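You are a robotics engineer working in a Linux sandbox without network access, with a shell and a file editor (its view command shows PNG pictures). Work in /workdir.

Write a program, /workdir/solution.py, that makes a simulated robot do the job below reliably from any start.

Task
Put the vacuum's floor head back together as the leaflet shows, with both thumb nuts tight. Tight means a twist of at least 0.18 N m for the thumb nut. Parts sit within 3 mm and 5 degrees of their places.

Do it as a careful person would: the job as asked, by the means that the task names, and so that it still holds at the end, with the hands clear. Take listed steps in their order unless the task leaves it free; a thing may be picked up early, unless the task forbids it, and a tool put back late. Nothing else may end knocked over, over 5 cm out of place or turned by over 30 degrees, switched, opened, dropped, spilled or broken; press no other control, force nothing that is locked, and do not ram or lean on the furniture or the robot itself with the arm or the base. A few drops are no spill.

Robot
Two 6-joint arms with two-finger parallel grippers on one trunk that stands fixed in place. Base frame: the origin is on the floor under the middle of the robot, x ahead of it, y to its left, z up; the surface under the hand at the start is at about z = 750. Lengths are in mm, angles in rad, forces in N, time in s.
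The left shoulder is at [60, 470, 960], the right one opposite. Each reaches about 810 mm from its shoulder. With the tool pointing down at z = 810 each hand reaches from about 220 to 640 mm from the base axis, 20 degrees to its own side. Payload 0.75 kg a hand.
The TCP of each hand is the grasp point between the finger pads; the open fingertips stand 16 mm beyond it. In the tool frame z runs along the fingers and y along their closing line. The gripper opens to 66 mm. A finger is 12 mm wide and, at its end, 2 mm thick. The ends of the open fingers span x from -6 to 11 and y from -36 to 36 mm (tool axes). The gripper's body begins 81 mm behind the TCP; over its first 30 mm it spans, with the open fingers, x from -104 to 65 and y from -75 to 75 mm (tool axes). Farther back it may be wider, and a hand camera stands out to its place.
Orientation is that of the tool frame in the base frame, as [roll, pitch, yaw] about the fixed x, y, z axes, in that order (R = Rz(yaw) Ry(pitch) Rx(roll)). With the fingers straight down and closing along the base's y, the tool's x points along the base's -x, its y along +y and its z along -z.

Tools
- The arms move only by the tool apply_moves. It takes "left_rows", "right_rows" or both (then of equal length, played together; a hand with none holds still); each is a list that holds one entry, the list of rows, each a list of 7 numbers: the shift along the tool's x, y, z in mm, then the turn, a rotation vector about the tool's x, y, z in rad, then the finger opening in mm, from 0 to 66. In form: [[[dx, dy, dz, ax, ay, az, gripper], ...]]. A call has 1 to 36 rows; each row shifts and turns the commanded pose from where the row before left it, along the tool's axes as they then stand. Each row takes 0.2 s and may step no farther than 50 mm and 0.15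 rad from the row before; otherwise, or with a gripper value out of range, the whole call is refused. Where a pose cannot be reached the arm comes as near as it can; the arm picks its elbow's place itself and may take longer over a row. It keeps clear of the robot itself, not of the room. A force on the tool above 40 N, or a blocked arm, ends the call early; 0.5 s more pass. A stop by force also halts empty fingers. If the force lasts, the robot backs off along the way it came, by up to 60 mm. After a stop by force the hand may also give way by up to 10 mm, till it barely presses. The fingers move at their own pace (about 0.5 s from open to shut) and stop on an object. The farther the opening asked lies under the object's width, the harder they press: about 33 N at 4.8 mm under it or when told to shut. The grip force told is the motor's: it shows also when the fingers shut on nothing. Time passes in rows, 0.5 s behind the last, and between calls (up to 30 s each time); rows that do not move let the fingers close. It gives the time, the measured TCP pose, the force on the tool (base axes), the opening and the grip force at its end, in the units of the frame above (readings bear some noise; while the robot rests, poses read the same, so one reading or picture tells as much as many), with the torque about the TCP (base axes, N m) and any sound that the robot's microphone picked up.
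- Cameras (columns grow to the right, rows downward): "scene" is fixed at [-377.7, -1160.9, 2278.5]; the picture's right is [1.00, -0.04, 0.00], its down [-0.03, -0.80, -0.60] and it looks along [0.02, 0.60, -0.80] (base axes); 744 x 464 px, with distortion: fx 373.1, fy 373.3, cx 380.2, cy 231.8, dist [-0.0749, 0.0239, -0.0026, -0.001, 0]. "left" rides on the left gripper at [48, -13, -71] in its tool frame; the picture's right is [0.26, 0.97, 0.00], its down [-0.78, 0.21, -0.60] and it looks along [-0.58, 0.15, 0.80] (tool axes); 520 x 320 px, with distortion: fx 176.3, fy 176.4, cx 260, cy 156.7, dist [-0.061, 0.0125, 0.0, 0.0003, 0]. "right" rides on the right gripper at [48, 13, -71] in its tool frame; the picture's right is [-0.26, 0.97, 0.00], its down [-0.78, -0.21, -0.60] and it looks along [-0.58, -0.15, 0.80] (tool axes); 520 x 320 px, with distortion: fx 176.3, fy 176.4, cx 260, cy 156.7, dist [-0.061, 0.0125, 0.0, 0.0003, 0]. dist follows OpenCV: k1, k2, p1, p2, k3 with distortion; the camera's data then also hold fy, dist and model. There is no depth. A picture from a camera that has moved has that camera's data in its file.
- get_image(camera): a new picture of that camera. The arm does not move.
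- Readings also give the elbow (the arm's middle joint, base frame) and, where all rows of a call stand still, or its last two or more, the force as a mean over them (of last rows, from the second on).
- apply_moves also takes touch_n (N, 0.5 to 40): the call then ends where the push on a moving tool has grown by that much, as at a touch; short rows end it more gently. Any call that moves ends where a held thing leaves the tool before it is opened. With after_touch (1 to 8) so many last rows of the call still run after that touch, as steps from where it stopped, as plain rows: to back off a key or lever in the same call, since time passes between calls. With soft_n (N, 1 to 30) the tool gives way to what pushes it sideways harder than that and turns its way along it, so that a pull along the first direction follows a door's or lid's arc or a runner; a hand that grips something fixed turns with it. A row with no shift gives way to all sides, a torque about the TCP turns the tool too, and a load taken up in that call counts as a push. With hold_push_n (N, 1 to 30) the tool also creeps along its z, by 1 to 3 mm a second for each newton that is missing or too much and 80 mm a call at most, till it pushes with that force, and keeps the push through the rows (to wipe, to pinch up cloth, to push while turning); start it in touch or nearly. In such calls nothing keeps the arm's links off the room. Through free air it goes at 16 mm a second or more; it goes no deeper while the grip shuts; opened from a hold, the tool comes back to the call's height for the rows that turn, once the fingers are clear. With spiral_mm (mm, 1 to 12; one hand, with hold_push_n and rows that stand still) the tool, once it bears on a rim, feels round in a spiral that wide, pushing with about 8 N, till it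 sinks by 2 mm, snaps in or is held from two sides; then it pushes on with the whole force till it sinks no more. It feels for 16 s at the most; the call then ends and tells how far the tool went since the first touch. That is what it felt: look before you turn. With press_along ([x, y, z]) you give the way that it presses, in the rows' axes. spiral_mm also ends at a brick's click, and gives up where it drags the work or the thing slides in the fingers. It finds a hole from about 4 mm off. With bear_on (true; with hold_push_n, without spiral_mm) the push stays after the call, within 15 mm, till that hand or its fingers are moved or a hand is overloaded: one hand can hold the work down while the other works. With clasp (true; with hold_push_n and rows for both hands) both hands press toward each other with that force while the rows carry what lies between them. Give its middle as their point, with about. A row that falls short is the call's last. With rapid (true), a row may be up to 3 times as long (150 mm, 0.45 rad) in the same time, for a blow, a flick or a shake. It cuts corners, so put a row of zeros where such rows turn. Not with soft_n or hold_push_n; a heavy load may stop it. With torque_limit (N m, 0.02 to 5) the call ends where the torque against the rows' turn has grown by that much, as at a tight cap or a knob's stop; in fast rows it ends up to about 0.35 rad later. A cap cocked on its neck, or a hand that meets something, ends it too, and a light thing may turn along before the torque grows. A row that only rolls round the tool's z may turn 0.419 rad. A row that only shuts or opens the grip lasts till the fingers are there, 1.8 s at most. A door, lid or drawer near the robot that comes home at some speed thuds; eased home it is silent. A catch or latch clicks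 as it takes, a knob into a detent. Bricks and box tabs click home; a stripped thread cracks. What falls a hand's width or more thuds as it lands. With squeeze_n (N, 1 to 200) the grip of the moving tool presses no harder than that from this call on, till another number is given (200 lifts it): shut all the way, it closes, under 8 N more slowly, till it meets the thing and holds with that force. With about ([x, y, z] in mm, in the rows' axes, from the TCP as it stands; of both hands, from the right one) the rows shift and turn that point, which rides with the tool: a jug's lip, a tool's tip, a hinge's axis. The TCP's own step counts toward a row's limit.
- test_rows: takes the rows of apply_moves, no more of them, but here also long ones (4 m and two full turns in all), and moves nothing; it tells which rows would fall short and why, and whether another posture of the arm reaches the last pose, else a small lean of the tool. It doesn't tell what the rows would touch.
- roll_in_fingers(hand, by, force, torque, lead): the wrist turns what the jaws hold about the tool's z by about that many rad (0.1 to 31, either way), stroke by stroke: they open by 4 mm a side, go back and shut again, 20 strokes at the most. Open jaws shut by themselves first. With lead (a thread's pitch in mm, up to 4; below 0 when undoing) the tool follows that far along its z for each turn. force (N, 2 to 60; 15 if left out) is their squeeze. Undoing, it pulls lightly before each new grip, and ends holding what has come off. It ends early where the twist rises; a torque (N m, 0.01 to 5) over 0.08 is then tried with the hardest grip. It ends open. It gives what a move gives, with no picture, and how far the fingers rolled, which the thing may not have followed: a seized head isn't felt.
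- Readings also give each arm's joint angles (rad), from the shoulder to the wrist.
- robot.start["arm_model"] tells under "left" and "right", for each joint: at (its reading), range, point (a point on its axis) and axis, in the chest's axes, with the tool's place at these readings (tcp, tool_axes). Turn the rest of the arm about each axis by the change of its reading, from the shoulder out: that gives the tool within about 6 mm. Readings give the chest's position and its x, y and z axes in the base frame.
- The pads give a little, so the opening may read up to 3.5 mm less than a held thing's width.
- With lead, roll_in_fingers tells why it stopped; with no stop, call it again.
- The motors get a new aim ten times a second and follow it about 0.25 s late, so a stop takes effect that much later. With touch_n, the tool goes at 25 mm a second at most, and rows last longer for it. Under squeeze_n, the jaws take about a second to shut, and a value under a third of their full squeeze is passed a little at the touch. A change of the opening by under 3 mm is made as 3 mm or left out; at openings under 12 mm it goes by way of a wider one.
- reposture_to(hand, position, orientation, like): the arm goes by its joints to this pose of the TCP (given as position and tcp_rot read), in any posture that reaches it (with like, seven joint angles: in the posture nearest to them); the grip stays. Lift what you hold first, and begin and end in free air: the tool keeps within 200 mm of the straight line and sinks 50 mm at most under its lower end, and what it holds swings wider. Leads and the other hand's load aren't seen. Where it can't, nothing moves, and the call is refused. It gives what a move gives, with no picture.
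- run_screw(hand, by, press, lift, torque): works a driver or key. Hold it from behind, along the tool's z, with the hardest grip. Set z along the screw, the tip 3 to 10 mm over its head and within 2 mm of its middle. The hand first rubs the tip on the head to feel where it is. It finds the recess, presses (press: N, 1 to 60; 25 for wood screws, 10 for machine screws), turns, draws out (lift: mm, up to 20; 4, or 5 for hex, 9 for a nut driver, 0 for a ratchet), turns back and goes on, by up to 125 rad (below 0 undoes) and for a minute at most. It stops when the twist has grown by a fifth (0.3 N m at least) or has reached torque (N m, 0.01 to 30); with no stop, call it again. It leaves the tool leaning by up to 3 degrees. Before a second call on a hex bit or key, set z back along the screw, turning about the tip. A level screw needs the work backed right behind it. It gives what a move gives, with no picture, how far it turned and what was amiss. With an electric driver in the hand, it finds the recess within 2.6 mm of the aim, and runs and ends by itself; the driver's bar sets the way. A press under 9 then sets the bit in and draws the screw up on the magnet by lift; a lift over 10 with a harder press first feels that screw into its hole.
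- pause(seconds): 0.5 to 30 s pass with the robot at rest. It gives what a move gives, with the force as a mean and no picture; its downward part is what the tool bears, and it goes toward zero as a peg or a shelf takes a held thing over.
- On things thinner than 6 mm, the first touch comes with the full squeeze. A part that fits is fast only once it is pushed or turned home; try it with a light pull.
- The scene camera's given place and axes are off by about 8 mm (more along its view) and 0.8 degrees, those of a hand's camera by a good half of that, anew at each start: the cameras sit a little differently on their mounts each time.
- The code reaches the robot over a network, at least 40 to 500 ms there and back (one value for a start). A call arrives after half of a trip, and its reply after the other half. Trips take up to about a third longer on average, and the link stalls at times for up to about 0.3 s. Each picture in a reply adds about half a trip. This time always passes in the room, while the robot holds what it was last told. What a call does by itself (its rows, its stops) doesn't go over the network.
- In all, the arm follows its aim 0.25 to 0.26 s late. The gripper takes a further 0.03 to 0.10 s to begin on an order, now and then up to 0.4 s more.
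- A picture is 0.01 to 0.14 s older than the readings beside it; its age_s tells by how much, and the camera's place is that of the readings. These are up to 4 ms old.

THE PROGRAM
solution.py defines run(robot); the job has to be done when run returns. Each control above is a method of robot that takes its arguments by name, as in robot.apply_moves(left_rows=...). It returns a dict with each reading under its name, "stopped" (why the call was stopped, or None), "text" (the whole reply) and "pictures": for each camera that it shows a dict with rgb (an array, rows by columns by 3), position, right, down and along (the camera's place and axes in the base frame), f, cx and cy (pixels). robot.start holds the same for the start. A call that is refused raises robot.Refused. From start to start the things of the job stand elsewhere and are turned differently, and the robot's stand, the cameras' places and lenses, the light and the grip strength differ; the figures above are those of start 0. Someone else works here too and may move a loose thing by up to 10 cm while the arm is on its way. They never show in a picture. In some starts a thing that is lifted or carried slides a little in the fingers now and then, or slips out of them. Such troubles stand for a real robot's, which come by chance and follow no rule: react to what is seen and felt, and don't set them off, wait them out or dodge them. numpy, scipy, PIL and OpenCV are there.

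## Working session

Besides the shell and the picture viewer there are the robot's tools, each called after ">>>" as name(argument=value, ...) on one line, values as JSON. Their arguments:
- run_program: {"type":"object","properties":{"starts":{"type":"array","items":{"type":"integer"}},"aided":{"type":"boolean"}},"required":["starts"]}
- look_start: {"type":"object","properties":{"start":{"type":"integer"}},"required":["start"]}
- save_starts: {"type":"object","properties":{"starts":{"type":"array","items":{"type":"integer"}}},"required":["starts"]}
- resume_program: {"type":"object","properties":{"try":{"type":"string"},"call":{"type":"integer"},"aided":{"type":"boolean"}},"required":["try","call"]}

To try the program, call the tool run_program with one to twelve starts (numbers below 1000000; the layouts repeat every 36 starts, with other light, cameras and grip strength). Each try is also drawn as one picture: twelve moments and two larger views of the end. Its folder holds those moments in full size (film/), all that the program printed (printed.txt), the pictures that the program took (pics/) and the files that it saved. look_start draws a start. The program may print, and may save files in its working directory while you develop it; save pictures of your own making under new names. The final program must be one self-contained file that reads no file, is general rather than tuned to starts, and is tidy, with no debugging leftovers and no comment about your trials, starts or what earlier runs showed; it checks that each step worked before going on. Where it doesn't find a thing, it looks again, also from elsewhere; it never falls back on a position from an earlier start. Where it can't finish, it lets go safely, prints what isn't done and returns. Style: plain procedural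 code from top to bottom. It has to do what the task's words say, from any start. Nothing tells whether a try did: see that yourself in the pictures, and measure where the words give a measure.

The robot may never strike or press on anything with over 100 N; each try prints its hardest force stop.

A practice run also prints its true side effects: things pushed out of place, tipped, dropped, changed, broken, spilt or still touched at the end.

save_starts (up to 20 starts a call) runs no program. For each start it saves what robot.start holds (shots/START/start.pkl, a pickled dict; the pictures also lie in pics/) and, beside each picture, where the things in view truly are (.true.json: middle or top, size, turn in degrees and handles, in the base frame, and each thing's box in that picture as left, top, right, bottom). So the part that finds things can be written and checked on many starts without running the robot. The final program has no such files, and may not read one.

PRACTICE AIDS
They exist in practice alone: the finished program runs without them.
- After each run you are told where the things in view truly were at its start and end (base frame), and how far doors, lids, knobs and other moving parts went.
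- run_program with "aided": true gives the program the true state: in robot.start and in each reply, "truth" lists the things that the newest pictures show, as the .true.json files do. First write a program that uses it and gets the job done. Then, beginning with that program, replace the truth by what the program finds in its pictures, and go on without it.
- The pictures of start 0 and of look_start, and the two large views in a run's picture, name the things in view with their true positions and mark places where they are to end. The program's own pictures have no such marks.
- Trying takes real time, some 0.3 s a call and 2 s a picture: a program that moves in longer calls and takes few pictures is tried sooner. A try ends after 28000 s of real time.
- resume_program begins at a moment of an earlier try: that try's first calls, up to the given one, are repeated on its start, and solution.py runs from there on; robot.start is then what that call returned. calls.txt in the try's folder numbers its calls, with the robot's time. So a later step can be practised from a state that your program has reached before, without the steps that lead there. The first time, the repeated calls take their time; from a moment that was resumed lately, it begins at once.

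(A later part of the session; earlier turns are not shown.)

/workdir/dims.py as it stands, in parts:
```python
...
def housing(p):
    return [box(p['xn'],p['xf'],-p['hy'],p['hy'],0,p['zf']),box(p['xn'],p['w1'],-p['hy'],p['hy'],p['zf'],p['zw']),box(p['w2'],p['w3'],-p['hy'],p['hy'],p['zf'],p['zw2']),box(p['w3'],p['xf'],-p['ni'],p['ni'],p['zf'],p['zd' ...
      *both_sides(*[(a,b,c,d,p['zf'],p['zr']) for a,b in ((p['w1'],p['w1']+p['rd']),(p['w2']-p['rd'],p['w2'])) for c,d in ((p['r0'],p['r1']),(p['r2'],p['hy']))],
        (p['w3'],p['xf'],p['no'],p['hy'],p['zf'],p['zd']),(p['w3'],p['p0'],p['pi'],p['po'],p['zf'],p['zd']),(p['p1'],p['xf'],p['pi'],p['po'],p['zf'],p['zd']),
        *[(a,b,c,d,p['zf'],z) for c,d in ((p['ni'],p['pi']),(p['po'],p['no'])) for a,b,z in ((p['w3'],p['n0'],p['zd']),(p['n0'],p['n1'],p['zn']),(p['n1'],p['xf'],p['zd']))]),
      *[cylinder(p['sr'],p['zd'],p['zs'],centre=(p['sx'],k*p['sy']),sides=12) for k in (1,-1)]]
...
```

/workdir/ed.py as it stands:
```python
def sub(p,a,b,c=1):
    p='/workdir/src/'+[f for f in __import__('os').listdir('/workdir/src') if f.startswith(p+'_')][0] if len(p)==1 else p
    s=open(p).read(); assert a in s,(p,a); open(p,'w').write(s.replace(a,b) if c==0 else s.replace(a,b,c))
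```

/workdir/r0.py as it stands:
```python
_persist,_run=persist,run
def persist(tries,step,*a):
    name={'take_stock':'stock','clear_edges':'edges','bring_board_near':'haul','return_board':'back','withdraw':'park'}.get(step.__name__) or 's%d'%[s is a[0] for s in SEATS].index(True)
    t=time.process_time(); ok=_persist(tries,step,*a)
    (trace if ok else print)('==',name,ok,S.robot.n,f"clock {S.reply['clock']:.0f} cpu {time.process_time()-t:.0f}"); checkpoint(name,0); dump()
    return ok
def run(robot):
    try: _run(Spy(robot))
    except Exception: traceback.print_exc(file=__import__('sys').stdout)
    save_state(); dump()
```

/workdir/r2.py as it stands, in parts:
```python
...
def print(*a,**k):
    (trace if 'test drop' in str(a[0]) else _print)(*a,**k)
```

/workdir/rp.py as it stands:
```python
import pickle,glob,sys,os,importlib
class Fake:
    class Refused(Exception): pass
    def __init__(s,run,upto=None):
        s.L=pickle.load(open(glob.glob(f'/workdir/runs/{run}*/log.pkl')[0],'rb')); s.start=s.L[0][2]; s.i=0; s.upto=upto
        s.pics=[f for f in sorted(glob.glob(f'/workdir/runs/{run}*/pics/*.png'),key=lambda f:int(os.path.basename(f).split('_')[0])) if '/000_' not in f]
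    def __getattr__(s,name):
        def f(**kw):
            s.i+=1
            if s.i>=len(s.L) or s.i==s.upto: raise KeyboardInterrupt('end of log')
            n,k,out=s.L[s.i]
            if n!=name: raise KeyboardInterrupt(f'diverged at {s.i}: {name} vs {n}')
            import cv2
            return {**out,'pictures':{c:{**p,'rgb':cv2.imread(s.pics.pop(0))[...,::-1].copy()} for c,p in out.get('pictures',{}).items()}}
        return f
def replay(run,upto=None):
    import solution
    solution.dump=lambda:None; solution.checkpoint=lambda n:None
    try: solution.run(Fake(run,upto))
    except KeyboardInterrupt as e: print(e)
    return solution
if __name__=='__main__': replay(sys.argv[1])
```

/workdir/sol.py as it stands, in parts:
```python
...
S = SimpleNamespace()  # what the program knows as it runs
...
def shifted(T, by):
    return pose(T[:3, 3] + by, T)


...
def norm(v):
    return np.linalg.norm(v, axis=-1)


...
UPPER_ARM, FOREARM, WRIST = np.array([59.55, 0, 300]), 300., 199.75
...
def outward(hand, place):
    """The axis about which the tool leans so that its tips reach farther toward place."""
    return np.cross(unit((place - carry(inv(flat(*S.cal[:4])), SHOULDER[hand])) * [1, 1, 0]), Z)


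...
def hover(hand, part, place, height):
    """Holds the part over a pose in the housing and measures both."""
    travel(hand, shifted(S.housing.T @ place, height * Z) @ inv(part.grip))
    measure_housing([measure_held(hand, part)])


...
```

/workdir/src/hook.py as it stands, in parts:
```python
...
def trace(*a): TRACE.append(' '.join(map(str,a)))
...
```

>>> run_program(starts=[141,142,143,144,145,146,147,161,168,169])

```text
start 141: the program ran to its end; ended at 2227 s after 995 calls; force stops 0; side effects: none; picture: runs/055_start141/film.png
truly, at the start (base frame, mm): bearing block middle [315.0, 255.0, 777.0], turned 71.0 degrees; small wheel middle [615.0, -20.0, 779.0], turned -20.0 degrees; bearing block middle [333.0, 352.0, 777.0], turned -46.0 degrees; small wheel middle [336.0, 72.0, 779.0], turned 99.0 degrees; brush roller middle [572.0, 379.0, 775.0], turned 74.0 degrees; sole plate middle [497.0, -198.0, 769.0], turned -5.0 degrees; thumb nut middle [433.0, -70.0, 765.0], turned 147.0 degrees; floor head housing middle [484.0, 100.0, 781.0], turned -90.0 degrees; vacuum repair board middle [485.0, 100.0, 764.0], turned -90.0 degrees
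truly, at the end (base frame, mm): bearing block middle [409.0, -11.0, 781.0], turned -93.0 degrees; small wheel middle [470.0, 3.0, 785.0], turned -93.0 degrees; bearing block middle [421.0, 221.0, 781.0], turned 87.0 degrees; small wheel middle [480.0, 199.0, 785.0], turned 87.0 degrees; brush roller middle [416.0, 106.0, 783.0], turned 87.0 degrees; sole plate middle [447.0, 103.0, 796.0], turned -93.0 degrees; thumb nut middle [478.0, 154.0, 798.0], turned -156.0 degrees; thumb nut middle [472.0, 50.0, 798.0], turned 59.0 degrees; floor head housing middle [476.0, 102.0, 781.0], turned -93.0 degrees; vacuum repair board middle [476.0, 101.0, 764.0], turned -93.0 degrees
[144] Mishap: the fingers shut to 18 mm instead of 47 mm.
[164] Mishap: the fingers shut to 0 mm instead of 47 mm.
[328] Mishap: the left arm was stopped: stopped in row 4 (left hand): the held thing left the tool; the commanded pose is now the measured one.
[408] Mishap: the wheel is not where it was.
[995] The floor head is together and both nuts are tight.

start 142: the program ran to its end; ended at 1723 s after 868 calls; force stops 0; side effects: none; picture: runs/055_start142/film.png
truly, at the start (base frame, mm): bearing block middle [406.0, 229.0, 777.0], turned 26.0 degrees; small wheel middle [381.0, 7.0, 779.0], turned 64.0 degrees; bearing block middle [422.0, 377.0, 777.0], turned -27.0 degrees; brush roller middle [610.0, 347.0, 775.0], turned -58.0 degrees; sole plate middle [580.0, -245.0, 774.0], turned -90.0 degrees; thumb nut middle [669.0, -198.0, 765.0], turned 167.0 degrees; thumb nut middle [338.0, -195.0, 762.0], turned 97.0 degrees; floor head housing middle [534.0, 50.0, 781.0], turned -90.0 degrees; vacuum repair board middle [535.0, 50.0, 764.0], turned -90.0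 degrees
truly, at the end (base frame, mm): bearing block middle [465.0, -72.0, 781.0], turned -89.0 degrees; small wheel middle [522.0, 143.0, 785.0], turned 91.0 degrees; bearing block middle [462.0, 160.0, 781.0], turned 91.0 degrees; small wheel middle [525.0, -53.0, 785.0], turned -89.0 degrees; brush roller middle [464.0, 43.0, 783.0], turned -89.0 degrees; sole plate middle [495.0, 46.0, 796.0], turned -89.0 degrees; thumb nut middle [523.0, 97.0, 798.0], turned -108.0 degrees; thumb nut middle [525.0, -7.0, 798.0], turned -122.0 degrees; floor head housing middle [525.0, 45.0, 781.0], turned -89.0 degrees
[106] Mishap: the left arm was stopped: stopped in row 3 (left hand): the arm was blocked; the commanded pose is now the measured one.
[587] Mishap: the nut is not where it was.
[868] The floor head is together and both nuts are tight.

start 143: the program ran to its end; ended at 1883 s after 831 calls; force stops 0; side effects: none; picture: runs/055_start143/film.png
truly, at the start (base frame, mm): bearing block middle [321.0, 33.0, 777.0], turned 1.0 degrees; small wheel middle [306.0, -425.0, 779.0], turned -86.0 degrees; bearing block middle [337.0, 281.0, 777.0], turned 29.0 degrees; small wheel middle [617.0, -166.0, 779.0], turned -165.0 degrees; brush roller middle [578.0, 224.0, 775.0], turned -86.0 degrees; sole plate middle [530.0, -345.0, 774.0], turned -90.0 degrees; thumb nut middle [289.0, -259.0, 761.0], turned 107.0 degrees; thumb nut middle [621.0, -285.0, 765.0], turned 136.0 degrees; floor head housing middle [484.0, -50.0, 781.0], turned -90.0 degrees; vacuum repair board middle [485.0, -50.0, 764.0], turned -90.0 degrees
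truly, at the end (base frame, mm): bearing block middle [407.0, -161.0, 781.0], turned -90.0 degrees; small wheel middle [466.0, -143.0, 785.0], turned -90.0 degrees; bearing block middle [408.0, 71.0, 781.0], turned 89.0 degrees; small wheel middle [468.0, 53.0, 785.0], turned 90.0 degrees; brush roller middle [408.0, -44.0, 783.0], turned -90.0 degrees; sole plate middle [439.0, -44.0, 796.0], turned -90.0 degrees; thumb nut middle [468.0, 7.0, 798.0], turned 32.0 degrees; thumb nut middle [467.0, -97.0, 798.0], turned 144.0 degrees; floor head housing middle [468.0, -45.0, 781.0], turned -90.0 degrees; vacuum repair board middle [469.0, -44.0, 764.0], turned -90.0 degrees
[831] The floor head is together and both nuts are tight.

start 144: the program ran to its end; ended at 1537 s after 757 calls; force stops 0; side effects: none; picture: runs/055_start144/film.png
truly, at the start (base frame, mm): bearing block middle [371.0, 345.0, 777.0], turned 52.0 degrees; small wheel middle [303.0, -333.0, 779.0], turned -46.0 degrees; bearing block middle [304.0, 74.0, 777.0], turned 138.0 degrees; small wheel middle [625.0, -118.0, 779.0], turned 130.0 degrees; brush roller middle [575.0, 250.0, 775.0], turned -178.0 degrees; sole plate middle [530.0, -295.0, 774.0], turned -90.0 degrees; thumb nut middle [343.0, -408.0, 765.0], turned -4.0 degrees; thumb nut middle [422.0, -162.0, 765.0], turned 165.0 degrees; floor head housing middle [484.0, 0.0, 781.0], turned -90.0 degrees; vacuum repair board middle [485.0, 0.0, 764.0], turned -90.0 degrees
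truly, at the end (base frame, mm): bearing block middle [413.0, 121.0, 781.0], turned 89.0 degrees; small wheel middle [469.0, -94.0, 785.0], turned -91.0 degrees; bearing block middle [409.0, -111.0, 781.0], turned 89.0 degrees; small wheel middle [473.0, 102.0, 785.0], turned -92.0 degrees; brush roller middle [411.0, 7.0, 783.0], turned 89.0 degrees; sole plate middle [443.0, 5.0, 796.0], turned -91.0 degrees; thumb nut middle [470.0, -48.0, 798.0], turned 80.0 degrees; thumb nut middle [472.0, 56.0, 798.0], turned 172.0 degrees
[633] Mishap: the right arm was stopped: stopped in row 6 (right hand): the held thing left the tool; the commanded pose is now the measured one.
solution.py:123: RuntimeWarning: invalid value encountered in arccos
  - np.arccos((upper ** 2 + span ** 2 - FOREARM ** 2) / (2 * upper * span)))
solution.py:124: RuntimeWarning: invalid value encountered in arccos
  elbow = np.pi + crank - np.arccos((upper ** 2 + FOREARM ** 2 - span ** 2) / (2 * upper * FOREARM))
[757] The floor head is together and both nuts are tight.

start 145: the program ran to its end; ended at 1782 s after 870 calls; force stops 0; side effects: none; picture: runs/055_start145/film.png
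truly, at the start (base frame, mm): bearing block middle [325.0, 236.0, 777.0], turned 177.0 degrees; small wheel middle [315.0, -296.0, 779.0], turned 13.0 degrees; bearing block middle [311.0, 52.0, 777.0], turned 84.0 degrees; small wheel middle [306.0, -222.0, 779.0], turned -131.0 degrees; brush roller middle [523.0, 283.0, 775.0], turned 132.0 degrees; sole plate middle [530.0, -295.0, 774.0], turned -90.0 degrees; thumb nut middle [299.0, -351.0, 765.0], turned 62.0 degrees; thumb nut middle [432.0, -429.0, 765.0], turned 55.0 degrees; floor head housing middle [484.0, 0.0, 781.0], turned -90.0 degrees; vacuum repair board middle [485.0, 0.0, 764.0], turned -90.0 degrees
truly, at the end (base frame, mm): bearing block middle [416.0, 106.0, 781.0], turned -89.0 degrees; small wheel middle [478.0, -107.0, 785.0], turned -90.0 degrees; bearing block middle [418.0, -126.0, 781.0], turned 91.0 degrees; small wheel middle [477.0, 88.0, 785.0], turned 90.0 degrees; brush roller middle [418.0, -9.0, 783.0], turned 90.0 degrees; sole plate middle [449.0, -9.0, 796.0], turned -90.0 degrees; thumb nut middle [477.0, 42.0, 798.0], turned 125.0 degrees; thumb nut middle [478.0, -62.0, 798.0], turned 107.0 degrees
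[699] Mishap: the nut has tipped in the fingers.
[870] The floor head is together and both nuts are tight.

start 146: the program ran to its end; ended at 1814 s after 866 calls; force stops 0; side effects: none; picture: runs/055_start146/film.png
truly, at the start (base frame, mm): bearing block middle [341.0, 284.0, 777.0], turned -90.0 degrees; small wheel middle [409.0, -262.0, 779.0], turned 46.0 degrees; bearing block middle [282.0, 94.0, 768.0], turned 12.0 degrees; small wheel middle [344.0, -390.0, 779.0], turned 57.0 degrees; brush roller middle [460.0, 235.0, 775.0], turned 178.0 degrees; sole plate middle [572.0, -345.0, 772.0], turned -109.0 degrees; thumb nut middle [358.0, -190.0, 765.0], turned -143.0 degrees; thumb nut middle [318.0, -308.0, 765.0], turned -152.0 degrees; floor head housing middle [484.0, -50.0, 781.0], turned -90.0 degrees; vacuum repair board middle [485.0, -50.0, 764.0], turned -90.0 degrees
truly, at the end (base frame, mm): bearing block middle [417.0, 63.0, 781.0], turned -91.0 degrees; small wheel middle [476.0, 44.0, 785.0], turned 90.0 degrees; bearing block middle [415.0, -169.0, 781.0], turned -91.0 degrees; small wheel middle [475.0, -153.0, 785.0], turned 90.0 degrees; brush roller middle [415.0, -54.0, 783.0], turned 89.0 degrees; sole plate middle [447.0, -53.0, 796.0], turned -90.0 degrees; thumb nut middle [476.0, -2.0, 798.0], turned -86.0 degrees; thumb nut middle [476.0, -106.0, 798.0], turned 67.0 degrees; floor head housing middle [477.0, -54.0, 781.0], turned -90.0 degrees; vacuum repair board middle [477.0, -53.0, 764.0], turned -90.0 degrees
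[305] Mishap: the wheel is not where it was.
[707] Mishap: the nut does not go onto its stud.
[866] The floor head is together and both nuts are tight.

start 147: the program ran to its end; ended at 1542 s after 717 calls; force stops 0; side effects: none; picture: runs/055_start147/film.png
truly, at the start (base frame, mm): bearing block middle [402.0, 336.0, 777.0], turned 68.0 degrees; small wheel middle [372.0, 28.0, 779.0], turned 52.0 degrees; bearing block middle [371.0, 125.0, 777.0], turned 129.0 degrees; small wheel middle [362.0, -208.0, 779.0], turned -9.0 degrees; brush roller middle [580.0, 270.0, 775.0], turned -16.0 degrees; sole plate middle [580.0, -295.0, 774.0], turned -90.0 degrees; thumb nut middle [364.0, -156.0, 765.0], turned -123.0 degrees; thumb nut middle [655.0, -135.0, 765.0], turned 64.0 degrees; floor head housing middle [534.0, 0.0, 781.0], turned -90.0 degrees; vacuum repair board middle [535.0, 0.0, 764.0], turned -90.0 degrees
truly, at the end (base frame, mm): bearing block middle [461.0, 120.0, 781.0], turned 90.0 degrees; small wheel middle [521.0, 102.0, 785.0], turned 90.0 degrees; bearing block middle [463.0, -112.0, 781.0], turned 90.0 degrees; small wheel middle [523.0, -94.0, 785.0], turned -89.0 degrees; brush roller middle [462.0, 4.0, 783.0], turned -90.0 degrees; sole plate middle [494.0, 4.0, 796.0], turned -90.0 degrees; thumb nut middle [523.0, -48.0, 798.0], turned 128.0 degrees; thumb nut middle [522.0, 56.0, 798.0], turned 76.0 degrees
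[717] The floor head is together and both nuts are tight.

start 161: the program ran to its end; ended at 2172 s after 949 calls; force stops 0; side effects: vac wheel1 on the floor; picture: runs/055_start161/film.png
truly, at the start (base frame, mm): bearing block middle [403.0, 13.0, 777.0], turned -155.0 degrees; small wheel middle [428.0, 151.0, 779.0], turned 42.0 degrees; bearing block middle [471.0, 277.0, 777.0], turned -16.0 degrees; small wheel middle [412.0, -268.0, 779.0], turned -6.0 degrees; brush roller middle [624.0, 402.0, 775.0], turned -18.0 degrees; sole plate middle [630.0, -195.0, 774.0], turned -90.0 degrees; thumb nut middle [499.0, -236.0, 765.0], turned 73.0 degrees; thumb nut middle [719.0, -157.0, 765.0], turned 109.0 degrees; floor head housing middle [584.0, 100.0, 781.0], turned -90.0 degrees; vacuum repair board middle [585.0, 100.0, 764.0], turned -90.0 degrees
truly, at the end (base frame, mm): bearing block middle [522.0, -18.0, 781.0], turned 94.0 degrees; small wheel middle [567.0, 199.0, 785.0], turned 94.0 degrees; bearing block middle [506.0, 214.0, 781.0], turned 94.0 degrees; small wheel middle [208.0, -355.0, 16.0], turned -15.0 degrees; brush roller middle [514.0, 98.0, 783.0], turned -86.0 degrees; sole plate middle [646.0, -186.0, 774.0], turned -85.0 degrees; thumb nut middle [518.0, -237.0, 765.0], turned 77.0 degrees; thumb nut middle [732.0, -142.0, 765.0], turned 114.0 degrees; floor head housing middle [574.0, 102.0, 781.0], turned -86.0 degrees; vacuum repair board middle [575.0, 101.0, 764.0], turned -86.0 degrees
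[460] Mishap: a wheel is nowhere to be seen.
[474] Mishap: the wheel is not where it was.
[569] Mishap: a wheel is nowhere to be seen.
[659] Mishap: a wheel is nowhere to be seen.
[757] Mishap: the fingers shut to 4 mm instead of 14 mm.
[775] Mishap: the wheel is not where it was.
[869] Mishap: a wheel is nowhere to be seen.
[869] == s4 False 869 clock 1994 cpu 155
[949] Not done: fitting the right wheel, fitting the plate, fitting the left nut, fitting the right nut.

start 168: the program ran to its end; ended at 1675 s after 823 calls; force stops 0; side effects: none; picture: runs/055_start168/film.png
truly, at the start (base frame, mm): bearing block middle [380.0, 179.0, 777.0], turned 104.0 degrees; small wheel middle [402.0, -288.0, 779.0], turned -10.0 degrees; bearing block middle [407.0, 119.0, 777.0], turned 171.0 degrees; small wheel middle [673.0, -110.0, 779.0], turned -5.0 degrees; brush roller middle [451.0, 422.0, 775.0], turned 4.0 degrees; sole plate middle [580.0, -195.0, 774.0], turned -90.0 degrees; thumb nut middle [358.0, -81.0, 765.0], turned -56.0 degrees; thumb nut middle [450.0, -56.0, 765.0], turned -10.0 degrees; floor head housing middle [534.0, 100.0, 781.0], turned -90.0 degrees; vacuum repair board middle [535.0, 100.0, 764.0], turned -90.0 degrees
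truly, at the end (base frame, mm): bearing block middle [467.0, 224.0, 781.0], turned 89.0 degrees; small wheel middle [523.0, 10.0, 785.0], turned -92.0 degrees; bearing block middle [463.0, -8.0, 781.0], turned 89.0 degrees; small wheel middle [526.0, 206.0, 785.0], turned -91.0 degrees; brush roller middle [465.0, 108.0, 783.0], turned -91.0 degrees; sole plate middle [496.0, 109.0, 796.0], turned -91.0 degrees; thumb nut middle [524.0, 56.0, 798.0], turned -73.0 degrees; thumb nut middle [525.0, 160.0, 798.0], turned 156.0 degrees; floor head housing middle [525.0, 108.0, 781.0], turned -91.0 degrees; vacuum repair board middle [526.0, 107.0, 764.0], turned -91.0 degrees
[229] Mishap: the left arm was stopped: stopped in row 5 (left hand): the held thing left the tool; the commanded pose is now the measured one.
[823] The floor head is together and both nuts are tight.

start 169: the program ran to its end; ended at 2108 s after 964 calls; force stops 0; side effects: vac wheel0 on the floor; picture: runs/055_start169/film.png
truly, at the start (base frame, mm): bearing block middle [343.0, 226.0, 777.0], turned 28.0 degrees; small wheel middle [334.0, -17.0, 779.0], turned 13.0 degrees; bearing block middle [348.0, 371.0, 777.0], turned -19.0 degrees; small wheel middle [310.0, -279.0, 779.0], turned 92.0 degrees; brush roller middle [514.0, 328.0, 775.0], turned 60.0 degrees; sole plate middle [530.0, -295.0, 774.0], turned -90.0 degrees; thumb nut middle [334.0, -438.0, 765.0], turned 39.0 degrees; thumb nut middle [623.0, -117.0, 765.0], turned -113.0 degrees; floor head housing middle [484.0, 0.0, 781.0], turned -90.0 degrees; vacuum repair board middle [485.0, 0.0, 764.0], turned -90.0 degrees
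truly, at the end (base frame, mm): bearing block middle [413.0, -116.0, 781.0], turned 90.0 degrees; small wheel middle [324.0, -181.0, 16.0], turned 89.0 degrees; bearing block middle [413.0, 116.0, 781.0], turned 90.0 degrees; small wheel middle [300.0, -281.0, 779.0], turned 92.0 degrees; brush roller middle [413.0, 0.0, 783.0], turned -90.0 degrees; sole plate middle [521.0, -296.0, 774.0], turned -90.0 degrees; thumb nut middle [332.0, -382.0, 765.0], turned 41.0 degrees; thumb nut middle [613.0, -118.0, 765.0], turned -112.0 degrees
[402] Mishap: a wheel is nowhere to be seen.
[492] Mishap: a wheel is nowhere to be seen.
[582] Mishap: a wheel is nowhere to be seen.
[672] Mishap: a wheel is nowhere to be seen.
[762] Mishap: a wheel is nowhere to be seen.
[852] Mishap: a wheel is nowhere to be seen.
[942] Mishap: a wheel is nowhere to be seen.
[942] == s3 False 942 clock 2051 cpu 211
[964] Not done: fitting the left wheel, fitting the right wheel, fitting the plate, fitting the left nut, fitting the right nut.
```

```bash
cd /workdir && grep -E "\] (haul|shove|board)|blocked" runs/055_start142/trace.txt | head -8| cut -c1-150; grep -E "\] (haul|shove)" runs/055_start1{41,61,68}/trace.txt | cut -c14-130| head -24; sed -n '/test drop) block/,/== s0/p' runs/055_start141/trace.txt | cut -c1-130 | head -40
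```

```text
[13] board left [527.39  45.63 758.61   0.01] (0.73 0.38 0.39)
[26] board right [533.42  55.55 759.08  -0.  ] (0.71 0.36 0.36)
[79] haul left [-114.42  -52.34    0.  ] [-87.72 -39.81  10.  ] [ 0.  0. -1.]
   [106] apply_moves: stopped in row 3 (left hand): the arm was blocked; the commanded pose is now the measured one
Mishap: the left arm was stopped: stopped in row 3 (left hand): the arm was blocked; the commanded pose is now the measured one.
[113] board left [434.86   7.07 758.98   0.02] (0.78 0.44 0.47)
[828] shove 72 [-2.7 58.3 -2.9] [-9. 14. -2.] [ -9. -19.   6.]
[832] board right [435.97  54.74 758.8    0.02] (0.91 0.50 0.53)
t141/trace.txt:[55] haul right [-64.93 -99.92   0.  ] [-87.83 -89.73  10.  ] [ 0.  0. -1.]
t141/trace.txt:[77] shove 120 [-63.7 -89.8  -1. ] [10. -2. 13.] [12. 19.  2.]
t141/trace.txt:[972] shove 120 [ -2.5 108.   -0.4] [-5.  6.  2.] [ -8. -20.   5.]
t141/trace.txt:[990] shove 64 [57.3  4.3  0.8] [1. 1. 9.] [-14.   6.   5.]
t161/trace.txt:[55] haul left [-78.26  -0.     0.  ] [-87.59   0.57  10.  ] [ 0.  0. -1.]
t161/trace.txt:[71] shove 80 [-69.6   1.2  -0.2] [-7.  7.  5.] [20. -9.  3.]
t161/trace.txt:[76] haul right [-93.2 -97.8   0. ] [-92.21 -88.98  10.  ] [ 0.   0.1 -1. ]
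t161/trace.txt:[102] shove 136 [-85.5 -94.2   0.1] [ 3. -7. -2.] [15. 18.  0.]
t161/trace.txt:[892] shove 112 [-1.1 98.8 -1. ] [-12.   3.   1.] [-10. -23.   6.]
t161/trace.txt:[910] shove 64 [58.1  0.9  0.3] [-3. -1.  9.] [-14.   8.   5.]
t161/trace.txt:[927] shove 64 [56.9  4.9 -0.3] [-0.  3.  6.] [-14.   6.   4.]
t161/trace.txt:[944] shove 64 [55.8  4.8 -0.3] [ 3.  6. 13.] [-22.  16.   7.]
t168/trace.txt:[55] haul right [-116.71  -99.78    0.  ] [-88.22 -79.96  10.  ] [ 0.    0.2  -0.98]
t168/trace.txt:[82] shove 160 [-113.2  -98.7   -0.6] [ 3. -2. -9.] [15. 14.  1.]
t168/trace.txt:[783] shove 136 [ -0.4 121.1  -1.7] [-11.   2.   1.] [ -9. -21.   5.]
t168/trace.txt:[802] shove 72 [63.5  3.1  0.7] [5. 0. 9.] [-15.   6.   6.]
t168/trace.txt:[818] shove 56 [48.   2.8  0.1] [ 4. -1.  2.] [-15.   6.   5.]
  (test drop) block
Mishap: test drop.
[134]    refit block [-0.2 -0.3 -0.4] [-17.  -0.  -1.] 0.75 488
[134] found block [-133.5  239.8    7.5] [-0.99 -0.03  0.1 ] 1.02
[134] seat block [-68.73 124.07 -14.5    1.34]
[137]    refit block [-0.1  0.1 -0.4] [ 3. -2.  8.] 0.67 152
Mishap: the fingers shut to 18 mm instead of 47 mm.
[152]    refit block [-10.3 -10.4   1.1] [-21.  47. -12.] 0.78 241
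[152] seat block [-79.15 113.72 -13.77   1.35]
[155]    refit block [-0.2 -0.1 -0.6] [ 4. -3. 15.] 0.66 152
Mishap: the fingers shut to 0 mm instead of 47 mm.
[172]    refit block [-2.2 -2.6 -0.9] [ 21. -29. -99.] 0.29 245
[178]    refit block [-0.2  0.2  0.1] [ 7.  6. -3.] 0.73 444
[178] found block [-161.5  215.7    8. ] [-1.   -0.06  0.06] 0.96
[178] seat block [-96.69  99.9  -14.04   1.37]
[181]    refit block [-0.2  0.2 -0.6] [ 8.  5. -6.] 0.74 141
[186] took block left False [0.2 0.  0.5] [-0.  2.  5.] width 46.3
[188]    held block [-0.2  0.3 -1.6] [38. -1.  0.] 0.70 120
[191]    held block [ 0.   0.  -0.1] [16.  0.  7.] 0.79 120
[202]    refit block [ 1.8 -0.4  1.2] [-10. -50.  -7.] 0.83 273
[202] seat block [-78.7  203.9  -14.39   1.38]
[206]    refit block [ 1.5  0.1 -1.2] [2. 7. 4.] 0.75 152
[211] took block left False [0.1 0.1 0.7] [2. 7. 1.] width 46.1
[213]    held block [-1.   0.1 -1. ] [ 7. 45. -8.] 0.77 116
[217]    held block [ 0.   0.2 -0.2] [1. 4. 3.] 0.82 116
[227]    refit block [ 2.2 -2.2  0.5] [84. 73. -2.] 0.73 274
[227] seat block [-78.26 202.05  -2.93   0.01]
[230]    refit block [-0.1 -0.2 -0.6] [-4. -0. -3.] 0.75 170
[239] took block left True [ 0.2  0.3 -0.6] [-10. -18.   4.] width 10.8
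[241]    held block [-0.1  0.  -1.3] [-14.   9.  -2.] 0.81 83
[244]    held block [ 0.1  0.2 -0.4] [-0. -2.  1.] 0.69 82
[244]    housing housing [-0.7  0.1 -0. ] [-0.  0.  2.] 0.55 375
[250]    held block [ 0.  -0.   0.1] [  0. -18. -11.] 0.68 78
[250] block z 48.3
[258]    housing housing [0.1 0.4 0. ] [ 0. -0. -1.] 0.71 1710
[258]    refit block [ 0.9 -0.2  0.3] [ -2. -26.   4.] 0.76 258
[258] seat block [ 0.67 -0.72  0.32  0.03]
== s0 True 258 clock 562 cpu 15
```

```bash
cd /workdir && for s in 145 146; do echo $s; sed -n '/== s5/,/== s7/p' runs/055_start$s/trace.txt | grep -E "took|nut at|nut on|Mishap|==|apply_moves: .*(spiral|felt|sank|touch)" | cut -c1-170 | head -36; done
```

```text
145
== s5 True 512 clock 1030 cpu 3
[520] took nut right False [-0.2 -0.1 -0.2] [-1.  1. -4.] width 23.2
Mishap: test drop.
[540] took nut right False [1.4 0.7 1.2] [ 4. -2.  0.] width 23.2
[565] took nut left True [-0.9  1.4 -1.2] [-5. -2. -1.] width 23.2
[573] nut at [-1.6  0.7 11.1] [-6. -8. -2.]
   [574] apply_moves: the left tool went since the first touch: [1.1, -1.1, -6.1] | stopped in row 5 (left hand): it sank and bears again, or is held from two sides; the 
[575] nut on [-0.2 -0.8  5.1] [-5. -6. -0.]
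== s6 True 679 clock 1376 cpu 12
[688] took nut right True [-0.2  0.3  0.5] [10.  4. 11.] width 24.8
[696] nut at [-1.4 -0.7 10.7] [-6. -0. -3.]
   [697] apply_moves: the right tool went since the first touch: [0.7, 0.6, -6.7] | stopped in row 5 (right hand): it sank and bears again, or is held from two sides; the
[698] nut on [ 0.1 -1.3  6.8] [ 149. -225.   -8.]
Mishap: the nut has tipped in the fingers.
[725] took nut right True [-0.8  0.2 -0.1] [ 3. -7. -1.] width 24.4
[733] nut at [-1.4 -0.9 10.4] [11. -7.  1.]
   [734] apply_moves: the right tool went since the first touch: [2.1, 0.1, -1.0]
[736] nut on [ 1.  -1.   4.4] [ 21. -12.   1.]
== s7 True 850 clock 1741 cpu 4
146
== s5 True 493 clock 991 cpu 3
[501] took nut right False [-0.5  0.2  0.3] [ 5.  2. 10.] width 23.3
Mishap: test drop.
[523] took nut right False [0.8 0.6 0.5] [10. -2. -0.] width 25.1
[552] took nut left True [-0.   0.8 -1.2] [-8. -4.  4.] width 24.2
[560] nut at [-1.   0.6 12.2] [ 4. -9.  1.]
   [561] apply_moves: the left tool went since the first touch: [-0.5, -0.1, -1.6]
[563] nut on [ 0.2 -0.9  4.8] [-18. -30.  11.]
== s6 True 650 clock 1326 cpu 7
[659] took nut right True [0.1 0.7 1.3] [-2. -0. -4.] width 24.0
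[667] nut at [-1.7 -0.9 11. ] [ 6. -5.  9.]
   [668] apply_moves: the right tool went since the first touch: [0.5, 0.1, -0.4]
[670] nut on [-1.6 -1.1 10.7] [ 8. -6. 19.]
[676] nut at [-1.1 -1.5 10.9] [  3. -11.  -9.]
   [677] apply_moves: the right tool went since the first touch: [0.7, 0.4, 0.0]
[679] nut on [-0.6 -0.6 10.8] [ 14. -17.  -7.]
[685] nut at [-0.6 -0.8 11.1] [15. -8.  1.]
   [686] apply_moves: the right tool went since the first touch: [1.0, 0.2, 0.0]
[688] nut on [-0.1 -0.4 10.7] [ 18. -12.  -6.]
[694] nut at [-0.8 -0.6 10.9] [ 12. -15.   0.]
   [695] apply_moves: the right tool went since the first touch: [1.2, 0.4, 0.0]
[697] nut on [-0.6 -0.2 10.4] [ 18. -20.   6.]
[703] nut at [-1.3 -1.3 10.7] [12. -9. -5.]
   [704] apply_moves: the right tool went since the first touch: [0.9, 0.1, 0.0]
[706] nut on [-1.1 -1.  10.5] [ 16. -13. -17.]
Mishap: the nut does not go onto its stud.
[735] took nut right True [0.8 0.  1.2] [ 3. 10. -0.] width 24.2
[743] nut at [-0.8 -1.1 11. ] [-1.  2. -0.]
   [744] apply_moves: the right tool went since the first touch: [1.2, -1.1, -6.0] | stopped in row 5 (right hand): it sank and bears again, or is held from two sides; th
[745] nut on [1.8 0.2 4.8] [-71.  36.   2.]
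== s7 True 827 clock 1735 cpu 5
```

```bash
cd /workdir && cat > t43.py <<'E'
import re,glob,numpy as np,sys
np.set_printoptions(precision=1,suppress=True,linewidth=200)
R={'left':[], 'right':[]}; tries=[]
for f in sorted(sum((glob.glob(f'runs/{r}*/trace.txt') for r in sys.argv[1:]),[])):
    if '132' in f or '105' in f: continue
    n=0
    for l in open(f):
        if 'took nut' in l: h=l.split()[3]
        v=lambda: np.array(re.findall(r'\[([^\]]*)\]',l)[1].split(),float)
        if 'nut at' in l: a=v(); n+=1
        if 'nut on' in l:
            b=v(); R[h].append([*a,*b])
            if b[2]<8.5: tries.append(n); n=0
for h,r in R.items():
    r=np.array(r); ok=r[:,5]<8.5; print(h,len(r),ok.sum(),'at',r[:,:3].mean(0),r[:,:3].std(0),'ok end',r[ok,3:].mean(0),r[ok,3:].std(0)); print(r[~ok])
print(np.bincount(tries))
E
python t43.py 051 053 054 055; cat tr.py; sed -n 137,145p runs/055_start141/calls.txt
```

```text
left 34 33 at [-0.9  0.7 11.2] [0.6 0.7 0.7] ok end [ 0.5 -0.8  4.6] [0.5 0.8 0.7]
[[-0.2  1.7 11.5  1.3  2.2 10.9]]
right 41 32 at [-0.8 -0.9 11.1] [0.7 0.6 0.8] ok end [1.2 0.  4.2] [0.5 0.7 0.9]
[[-1.2 -0.7 10.7 -7.  -5.6  9.1]
 [ 1.5  0.7 13.8  2.2  3.   9.3]
 [-1.8 -0.8 11.1  0.8  0.2 10.2]
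 [-0.2  1.  10.6 -2.2  0.3  9.9]
 [-1.7 -0.9 11.  -1.6 -1.1 10.7]
 [-1.1 -1.5 10.9 -0.6 -0.6 10.8]
 [-0.6 -0.8 11.1 -0.1 -0.4 10.7]
 [-0.8 -0.6 10.9 -0.6 -0.2 10.4]
 [-1.3 -1.3 10.7 -1.1 -1.  10.5]]
[ 0 59  5  0  0  0  1]
# trace: replay a run with its own solution.py and print tip poses for a range of calls
import sys,glob,pickle,importlib.util,numpy as np,io,contextlib
from rp import Fake
run,a,b=sys.argv[1],int(sys.argv[2]),int(sys.argv[3])
sp=importlib.util.spec_from_file_location('m',glob.glob(f'/workdir/runs/{run}*/solution.py')[0]); m=importlib.util.module_from_spec(sp); sp.loader.exec_module(m)
m.dump=lambda:None; m.checkpoint=lambda *n:None; out=sys.stdout; old=m.read
def read(r):
    old(r); S=m.S; n=getattr(S.robot,'n',0)
    if a<=n<=b and S.out:
        h=S.out; T=m.tip_at(h); P=T@S.held.grip if S.held else T
        print(n,h[0],'tip',T[:3,3].round(1),'held',(m.inv(S.housing.T)@P)[:3,3].round(1),'z',T[:3,2].round(2),'F',np.round(r[h+'_ft_force']),'q',S.q[h].round(2),'w',S.width[h],file=out)
m.read=read
with contextlib.redirect_stdout(io.StringIO()):
    try: m.run(Fake(run,b+1))
    except KeyboardInterrupt as e: print(e,file=out)
137 296.9 s get_image
138 299.1 s apply_moves
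139 301.1 s apply_moves
140 303.0 s apply_moves
141 304.5 s apply_moves
142 306.1 s apply_moves
143 307.8 s apply_moves
144 309.7 s apply_moves
145 311.1 s apply_moves
```

```bash
cd /workdir && python - <<'E'
from ed import sub
sub('h','''    for _ in range(5):
        hover(hand, part, place, 26)
        T = shifted(S.housing.T @ place, -1.5 * np.cross(Z, outward(hand, place[:3, 3])))
''','''    across = outward(hand, place[:3, 3])
    for ahead, aside in ((-1.2, 0), (.8, 0), (0, 2), (0, -2), (-3, 0)):
        hover(hand, part, place, 26)
        T = shifted(S.housing.T @ place, ahead * np.cross(Z, across) + aside * across)
''')
sub('a','''    span = min(norm(d), upper + FOREARM - 1e-3)''','''    span = min(max(norm(d), 10), upper + FOREARM - 1e-3)''')
E
python tr.py 055_start141 135 186 | awk '$1<146 || ($1>153 && $1<165) || $1>179'
```

```text
135 l tip [-111.   217.8   85.1] held [-108.2  218.6   85.1] z [-0.4   0.36 -0.84] F [-7.  8.  1.] q [-0.77  0.56  1.58  0.    1.55  0.06] w 66.0
136 l tip [-109.   219.3   57.3] held [-106.2  220.    57.3] z [-0.4   0.36 -0.84] F [ 1. -2.  4.] q [-0.76  0.61  1.6   0.    1.49  0.06] w 66.0
138 l tip [-122.6  228.3   33.8] held [-119.8  229.1   33.8] z [-0.39  0.35 -0.85] F [ 3. -2.  3.] q [-0.77  0.61  1.69 -0.    1.38  0.06] w 66.0
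139 l tip [-122.5  231.5   27.5] held [-119.8  232.2   27.5] z [-0.39  0.35 -0.85] F [ 1. -2.  3.] q [-0.77  0.62  1.7   0.    1.36  0.06] w 66.0
140 l tip [-128.2  234.2   19.4] held [-125.5  234.9   19.4] z [-0.39  0.35 -0.85] F [ 2. -1.  3.] q [-0.77  0.62  1.73 -0.    1.33  0.06] w 66.0
141 l tip [-128.8  235.    15.1] held [-126.   235.7   15.1] z [-0.39  0.35 -0.85] F [ 2. -1.  4.] q [-0.77  0.63  1.74 -0.    1.32  0.06] w 66.0
142 l tip [-130.3  237.8   13.9] held [-127.6  238.5   13.9] z [-0.39  0.36 -0.85] F [ 3. -4. -1.] q [-0.77  0.63  1.75  0.    1.31  0.06] w 66.0
143 l tip [-129.6  236.7   14.3] held [-126.8  237.4   14.3] z [-0.39  0.36 -0.85] F [-5.  5.  4.] q [-0.77  0.63  1.74  0.    1.32  0.06] w 66.0
144 l tip [-130.1  236.3   14.3] held [-127.3  237.    14.3] z [-0.4   0.36 -0.84] F [-3.  4.  4.] q [-0.77  0.64  1.73 -0.    1.33  0.06] w 17.5
145 l tip [-130.1  236.3   14.3] held [-127.3  237.    14.3] z [-0.4   0.36 -0.84] F [-0.  1.  1.] q [-0.77  0.64  1.73 -0.    1.33  0.06] w 17.5
154 l tip [-119.2  210.6   56.8] held [-116.4  211.3   56.8] z [-0.42  0.33 -0.85] F [ 2. -1.  3.] q [-0.77  0.6   1.61 -0.04  1.47  0.08] w 65.5
156 l tip [-130.2  218.3   36.8] held [-127.4  219.    36.8] z [-0.42  0.33 -0.84] F [ 2. -1.  3.] q [-0.78  0.61  1.68 -0.04  1.4   0.07] w 65.5
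157 l tip [-134.4  222.    26.5] held [-131.6  222.7   26.5] z [-0.42  0.33 -0.84] F [ 2. -2.  3.] q [-0.78  0.62  1.7  -0.05  1.37  0.07] w 65.5
158 l tip [-136.2  223.7   21.4] held [-133.5  224.4   21.4] z [-0.42  0.33 -0.84] F [ 2. -1.  3.] q [-0.78  0.63  1.72 -0.05  1.35  0.07] w 65.5
159 l tip [-139.2  226.1   14.3] held [-136.5  226.8   14.3] z [-0.42  0.33 -0.84] F [ 2. -1.  3.] q [-0.78  0.64  1.73 -0.05  1.32  0.07] w 65.5
160 l tip [-141.5  226.3   14.5] held [-138.7  227.    14.5] z [-0.43  0.34 -0.84] F [ 2. -1. -0.] q [-0.79  0.63  1.74 -0.05  1.32  0.07] w 65.5
161 l tip [-138.   225.8   16.2] held [-135.2  226.4   16.2] z [-0.43  0.34 -0.84] F [-7.  6.  4.] q [-0.78  0.64  1.72 -0.05  1.34  0.08] w 65.5
162 l tip [-142.6  226.5   14.6] held [-139.8  227.2   14.6] z [-0.43  0.34 -0.84] F [ 6. -5. -3.] q [-0.79  0.64  1.74 -0.05  1.33  0.08] w 65.5
163 l tip [-140.4  227.3   15. ] held [-137.6  228.    15. ] z [-0.43  0.34 -0.84] F [-6.  5.  1.] q [-0.78  0.64  1.73 -0.05  1.33  0.08] w 65.5
164 l tip [-139.6  226.8   15.8] held [-136.8  227.5   15.8] z [-0.43  0.34 -0.84] F [-7.  6.  1.] q [-0.78  0.64  1.73 -0.05  1.34  0.08] w 0.0
180 l tip [-160.5  215.5   57.5] held [-157.7  216.1   57.5] z [-0.04 -0.03 -1.  ] F [ 1. -1.  4.] q [-0.87  0.16  2.21 -0.05  0.76  0.19] w 66.0
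182 l tip [-160.5  217.2   29.3] held [-157.7  217.8   29.3] z [-0.05 -0.02 -1.  ] F [ 2. -2.  2.] q [-0.86  0.24  2.22 -0.06  0.68  0.21] w 66.0
183 l tip [-160.   216.8   21.8] held [-157.2  217.4   21.8] z [-0.05 -0.02 -1.  ] F [-0.  0.  4.] q [-0.86  0.27  2.22 -0.06  0.65  0.22] w 66.0
184 l tip [-161.   214.7   13.8] held [-158.1  215.3   13.8] z [-0.05 -0.03 -1.  ] F [ 2. -1.  4.] q [-0.87  0.29  2.23 -0.06  0.62  0.22] w 66.0
185 l tip [-161.5  215.4    7.3] held [-158.7  216.     7.3] z [-0.05 -0.03 -1.  ] F [ 2. -1.  4.] q [-0.87  0.31  2.23 -0.06  0.6   0.22] w 66.0
186 l tip [-162.   215.8    6.9] held [-159.2  216.5    6.9] z [-0.05 -0.02 -1.  ] F [-3.  3.  5.] q [-0.87  0.31  2.23 -0.06  0.6   0.21] w 46.3
end of log
```

```bash
cd /workdir && python - <<'E'
from ed import sub
sub('g','(middle, y, 47, -9, False)]','(middle, y, 47, -9 * abs(z[2]), False)]')
sub('i','SIDE[hand] < -60','SIDE[hand] < -35',0)
E
for r in runs/055*; do echo "$r: $(grep -cE 'wheel in' $r/trace.txt) pecks, $(grep -c 'block z' $r/trace.txt) blk, $(grep -c '\] plate ' $r/trace.txt) plate, $(grep -c shifted $r/trace.txt) shift, $(grep -c 'odd' $r/trace.txt) odd"; done; grep -B6 -A8 "held thing left" runs/055_start1{41,44,68}/trace.txt | grep -vE "Mishap: the (left|right)" | cut -c14-150; grep -h "twists" runs/055*/trace.txt | cut -c1-170
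```

```text
runs/055_start141: 2 pecks, 2 blk, 1 plate, 1 shift, 2 odd
runs/055_start142: 3 pecks, 2 blk, 1 plate, 1 shift, 0 odd
runs/055_start143: 3 pecks, 2 blk, 1 plate, 0 shift, 0 odd
runs/055_start144: 2 pecks, 2 blk, 1 plate, 1 shift, 0 odd
runs/055_start145: 2 pecks, 2 blk, 1 plate, 1 shift, 1 odd
runs/055_start146: 3 pecks, 2 blk, 1 plate, 0 shift, 0 odd
runs/055_start147: 5 pecks, 2 blk, 1 plate, 1 shift, 2 odd
runs/055_start161: 4 pecks, 2 blk, 0 plate, 1 shift, 0 odd
runs/055_start168: 4 pecks, 2 blk, 1 plate, 1 shift, 0 odd
runs/055_start169: 0 pecks, 2 blk, 0 plate, 1 shift, 5 odd
t141/trace.txt-== s1 True 318 clock 686 cpu 3
t141/trace.txt-[318] seat roller [159.04 282.44  -7.1    0.01]
t141/trace.txt-[322]      grid 0 [ 0.4  0.2 -2.6] [ 3.  4. -0.] 56 0.52 odd 64
t141/trace.txt-[322]    refit roller [ 0.1  0.5 -0.2] [-4.  1. -5.] 0.81 128
t141/trace.txt-[322] ends 0.25 36.7
t141/trace.txt-[327] took roller left True [-0.9  0.7 -0.6] [ 1. -5. -5.] width 30.5
t141/trace.txt:   [328] apply_moves: stopped in row 4 (left hand): the held thing left the tool; the commanded pose is now the measured o
t141/trace.txt-[338] ends -0.25 217.8
t141/trace.txt-[338] found roller [ 97.4 281.5  16.1] [-0.01 -0.    1.  ] 0.96
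t141/trace.txt-[338] seat roller [162.29 282.91  -8.06   0.01]
t141/trace.txt-[341]    refit roller [0.5 1.2 0.1] [ 0. -0.  0.] 0.79 127
t141/trace.txt-[341] ends -0.25 41.3
t141/trace.txt-[346] took roller left True [ 0.4 -0.8 -0.3] [ -2.   3. -12.] width 30.7
t141/trace.txt-[348]    held roller [ 0.2 -0.1 -0.5] [0. 2. 2.] 0.69 116
t141/trace.txt-[351]    held roller [-0.  -0.   0.2] [10. -1.  4.] 0.67 116

t141/trace.txt-[807]    refit nut [-0.6 -0.7 -0.6] [ 2.  2. -0.] 0.73 56
t141/trace.txt-[807]   nut [-5.65 51.65 41.39] [ 0.2  -0.75  0.67] [ 0.2  -0.75  0.67] 0.01
t141/trace.txt-[813]    refit nut [-0.   0.1 -0.8] [ 2.  1. -0.] 0.70 56
t141/trace.txt-[813]   nut [-5.69 51.73 40.61] [-0.91  1.11 -0.86] [-0.91  1.11 -0.86] 0.01
t141/trace.txt-[819]    refit nut [ 0.6  0.4 -0.5] [ 1.  1. -0.] 0.73 56
t141/trace.txt-[819]   nut [-5.14 52.15 40.13] [-0.79  0.03 -0.53] [-0.79  0.03 -0.53] 0.01
t141/trace.txt:   [821] apply_moves: stopped in row 20 (left hand): the held thing left the tool; the commanded pose is now the measured 
t141/trace.txt-[827]    refit nut [ 2.1 -1.7  0.4] [ 1. -0.  0.] 0.74 53
t141/trace.txt-[832]   nut [-3.   50.4  40.49] [ 5.36 15.27 18.82] [ 0.29 -0.53  0.17] 0.03
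t141/trace.txt-[836]   twists 0.11 (0.00 0.24 0.24 0.32) 23.0
t141/trace.txt-== s6 True 839 clock 1879 cpu 4
t141/trace.txt-[839] seat nut [ -43.43 -114.1   -33.59    0.11]
t141/trace.txt-[843]    refit nut [0.  0.3 0.2] [-2.  1. 19.] 0.83 56
t141/trace.txt-[848] took nut right True [0.4 0.7 1.6] [1. 1. 4.] width 23.3
t141/trace.txt-[850]    held nut [ 0.2  0.  -2.5] [-1. -1. -0.] 0.72 35

t144/trace.txt-[618]   nut [-3.23 52.06 39.55] [-3.55  2.78 -0.65] [ 0.93 -0.73 -0.87] 0.02
t144/trace.txt-[620]   twists 0.12 (0.00 0.37) 23.8
t144/trace.txt-== s6 True 623 clock 1241 cpu 7
t144/trace.txt-[623] seat nut [-134.16 -356.54  -33.97    0.04]
t144/trace.txt-[627]    refit nut [-0.1  0.2  0.5] [ -0.  -2. -23.] 0.83 56
t144/trace.txt-[632] took nut right True [-0.5  0.4  0.8] [6. 5. 7.] width 23.5
t144/trace.txt:   [633] apply_moves: stopped in row 6 (right hand): the held thing left the tool; the commanded pose is now the measured 
t144/trace.txt-[643] found nut [-138.1 -452.9    1.3] [0.05 0.3  0.95] 0.98
t144/trace.txt-[643] seat nut [-130.52 -400.84  -38.7     0.3 ]
t144/trace.txt-[646]    refit nut [ 0.1 -0.3 -0.1] [  0.  -1. -40.] 0.81 44
t144/trace.txt-[652] took nut right True [ 0.1 -0.3  0.3] [ 1.  3. -3.] width 24.5
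t144/trace.txt-[654]    held nut [ 0.7  0.8 -1.6] [ 3. -7. -2.] 0.67 37
t144/trace.txt-[657]    held nut [-0.   0.  -0.6] [-9. -3.  0.] 0.69 38
t144/trace.txt-[657]    housing plate [1.4 0.5 0. ] [  0.   0. -18.] 0.72 538
t144/trace.txt-[660] nut at [-0.7 -0.6 11.1] [-3. -5. 23.]

t168/trace.txt-[219] ends 0.00 124.3
t168/trace.txt-[219] found roller [-76.  329.4  16. ] [-0.01 -0.    1.  ] 1.02
t168/trace.txt-[219] seat roller [-15.01 329.64  -8.16   0.01]
t168/trace.txt-[223]    refit roller [ 0.2 -0.  -0.6] [ 1. -4.  1.] 0.84 129
t168/trace.txt-[223] ends 0.50 46.5
t168/trace.txt-[228] took roller left True [-0.7  0.4  0.2] [  2.   1. -12.] width 30.8
t168/trace.txt:   [229] apply_moves: stopped in row 5 (left hand): the held thing left the tool; the commanded pose is now the measured o
t168/trace.txt-[239] ends 0.75 174.5
t168/trace.txt-[239] found roller [-74.6 311.9  15.8] [-0.01 -0.    1.  ] 1.04
t168/trace.txt-[239] seat roller [-13.55 312.09  -8.37   0.01]
t168/trace.txt-[243]    refit roller [ 0.5  0.1 -0.6] [ 1. -0.  1.] 0.85 127
t168/trace.txt-[243] ends 0.00 43.4
t168/trace.txt-[248] took roller left True [ 0.5 -0.9  1.2] [ 2. -9. -0.] width 30.8
t168/trace.txt-[250]    held roller [-0.   0.4 -0.4] [-0. -7. -0.] 0.79 113
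t168/trace.txt-[253]    held roller [-0.   0.   0.1] [ 3. -0.  1.] 0.82 113
[836]   twists 0.11 (0.00 0.24 0.24 0.32) 23.0
[949]   twists 0.14 (0.00 0.09 0.05 -0.20 -0.10 0.06 0.28 0.35) 23.3
[697]   twists 0.13 (0.00 0.22 0.35) 23.4
[811]   twists 0.09 (0.00 0.24 0.25 0.17 -0.04 0.07 0.10 0.24 0.26) 23.0
[692]   twists 0.14 (0.00 0.47) 23.2
[794]   twists 0.12 (0.00 0.41) 24.3
[620]   twists 0.12 (0.00 0.37) 23.8
[738]   twists 0.12 (0.00 0.10 0.21 0.38) 23.5
[676]   twists 0.13 (0.00 0.14 0.09 0.06 -0.11 -0.03 -0.04 0.13 0.08 0.17 0.22 0.25 0.28 0.19 0.23 0.20 0.12 0.04 0.02 0.11 0.18 0.22 0.13 0.28) 22.0
[830]   twists 0.12 (0.00 -0.11 -0.02 0.10 0.09 0.12 0.23 0.21 0.02 0.01 0.02) 21.2
[847]   twists 0.12 (0.00 -0.07 -0.05 0.06 0.20 0.25 0.26 0.23 0.29) 24.0
[647]   twists 0.12 (0.00 0.15 0.10 0.05 -0.04 0.02 0.18 0.24 0.30 0.32) 23.5
[824]   twists 0.15 (0.00 0.00 0.08 0.15 0.18 0.17 0.32) 23.3
[583]   twists 0.14 (0.00 0.37) 23.3
[677]   twists 0.12 (0.00 0.32) 23.5
[654]   twists 0.11 (0.00 0.14 0.24 0.34) 23.2
[758]   twists 0.12 (0.00 0.20 0.23 0.11 0.12 -0.01 0.22 0.40) 23.2
```

```bash
cd /workdir && grep -h "heard" runs/05[135]*/trace.txt | sed 's/.*heard/heard/' | sort | uniq -c; ./mk r0.py
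```

```text
      3 heard: thud
      1 heard: thud, thud, thud
```

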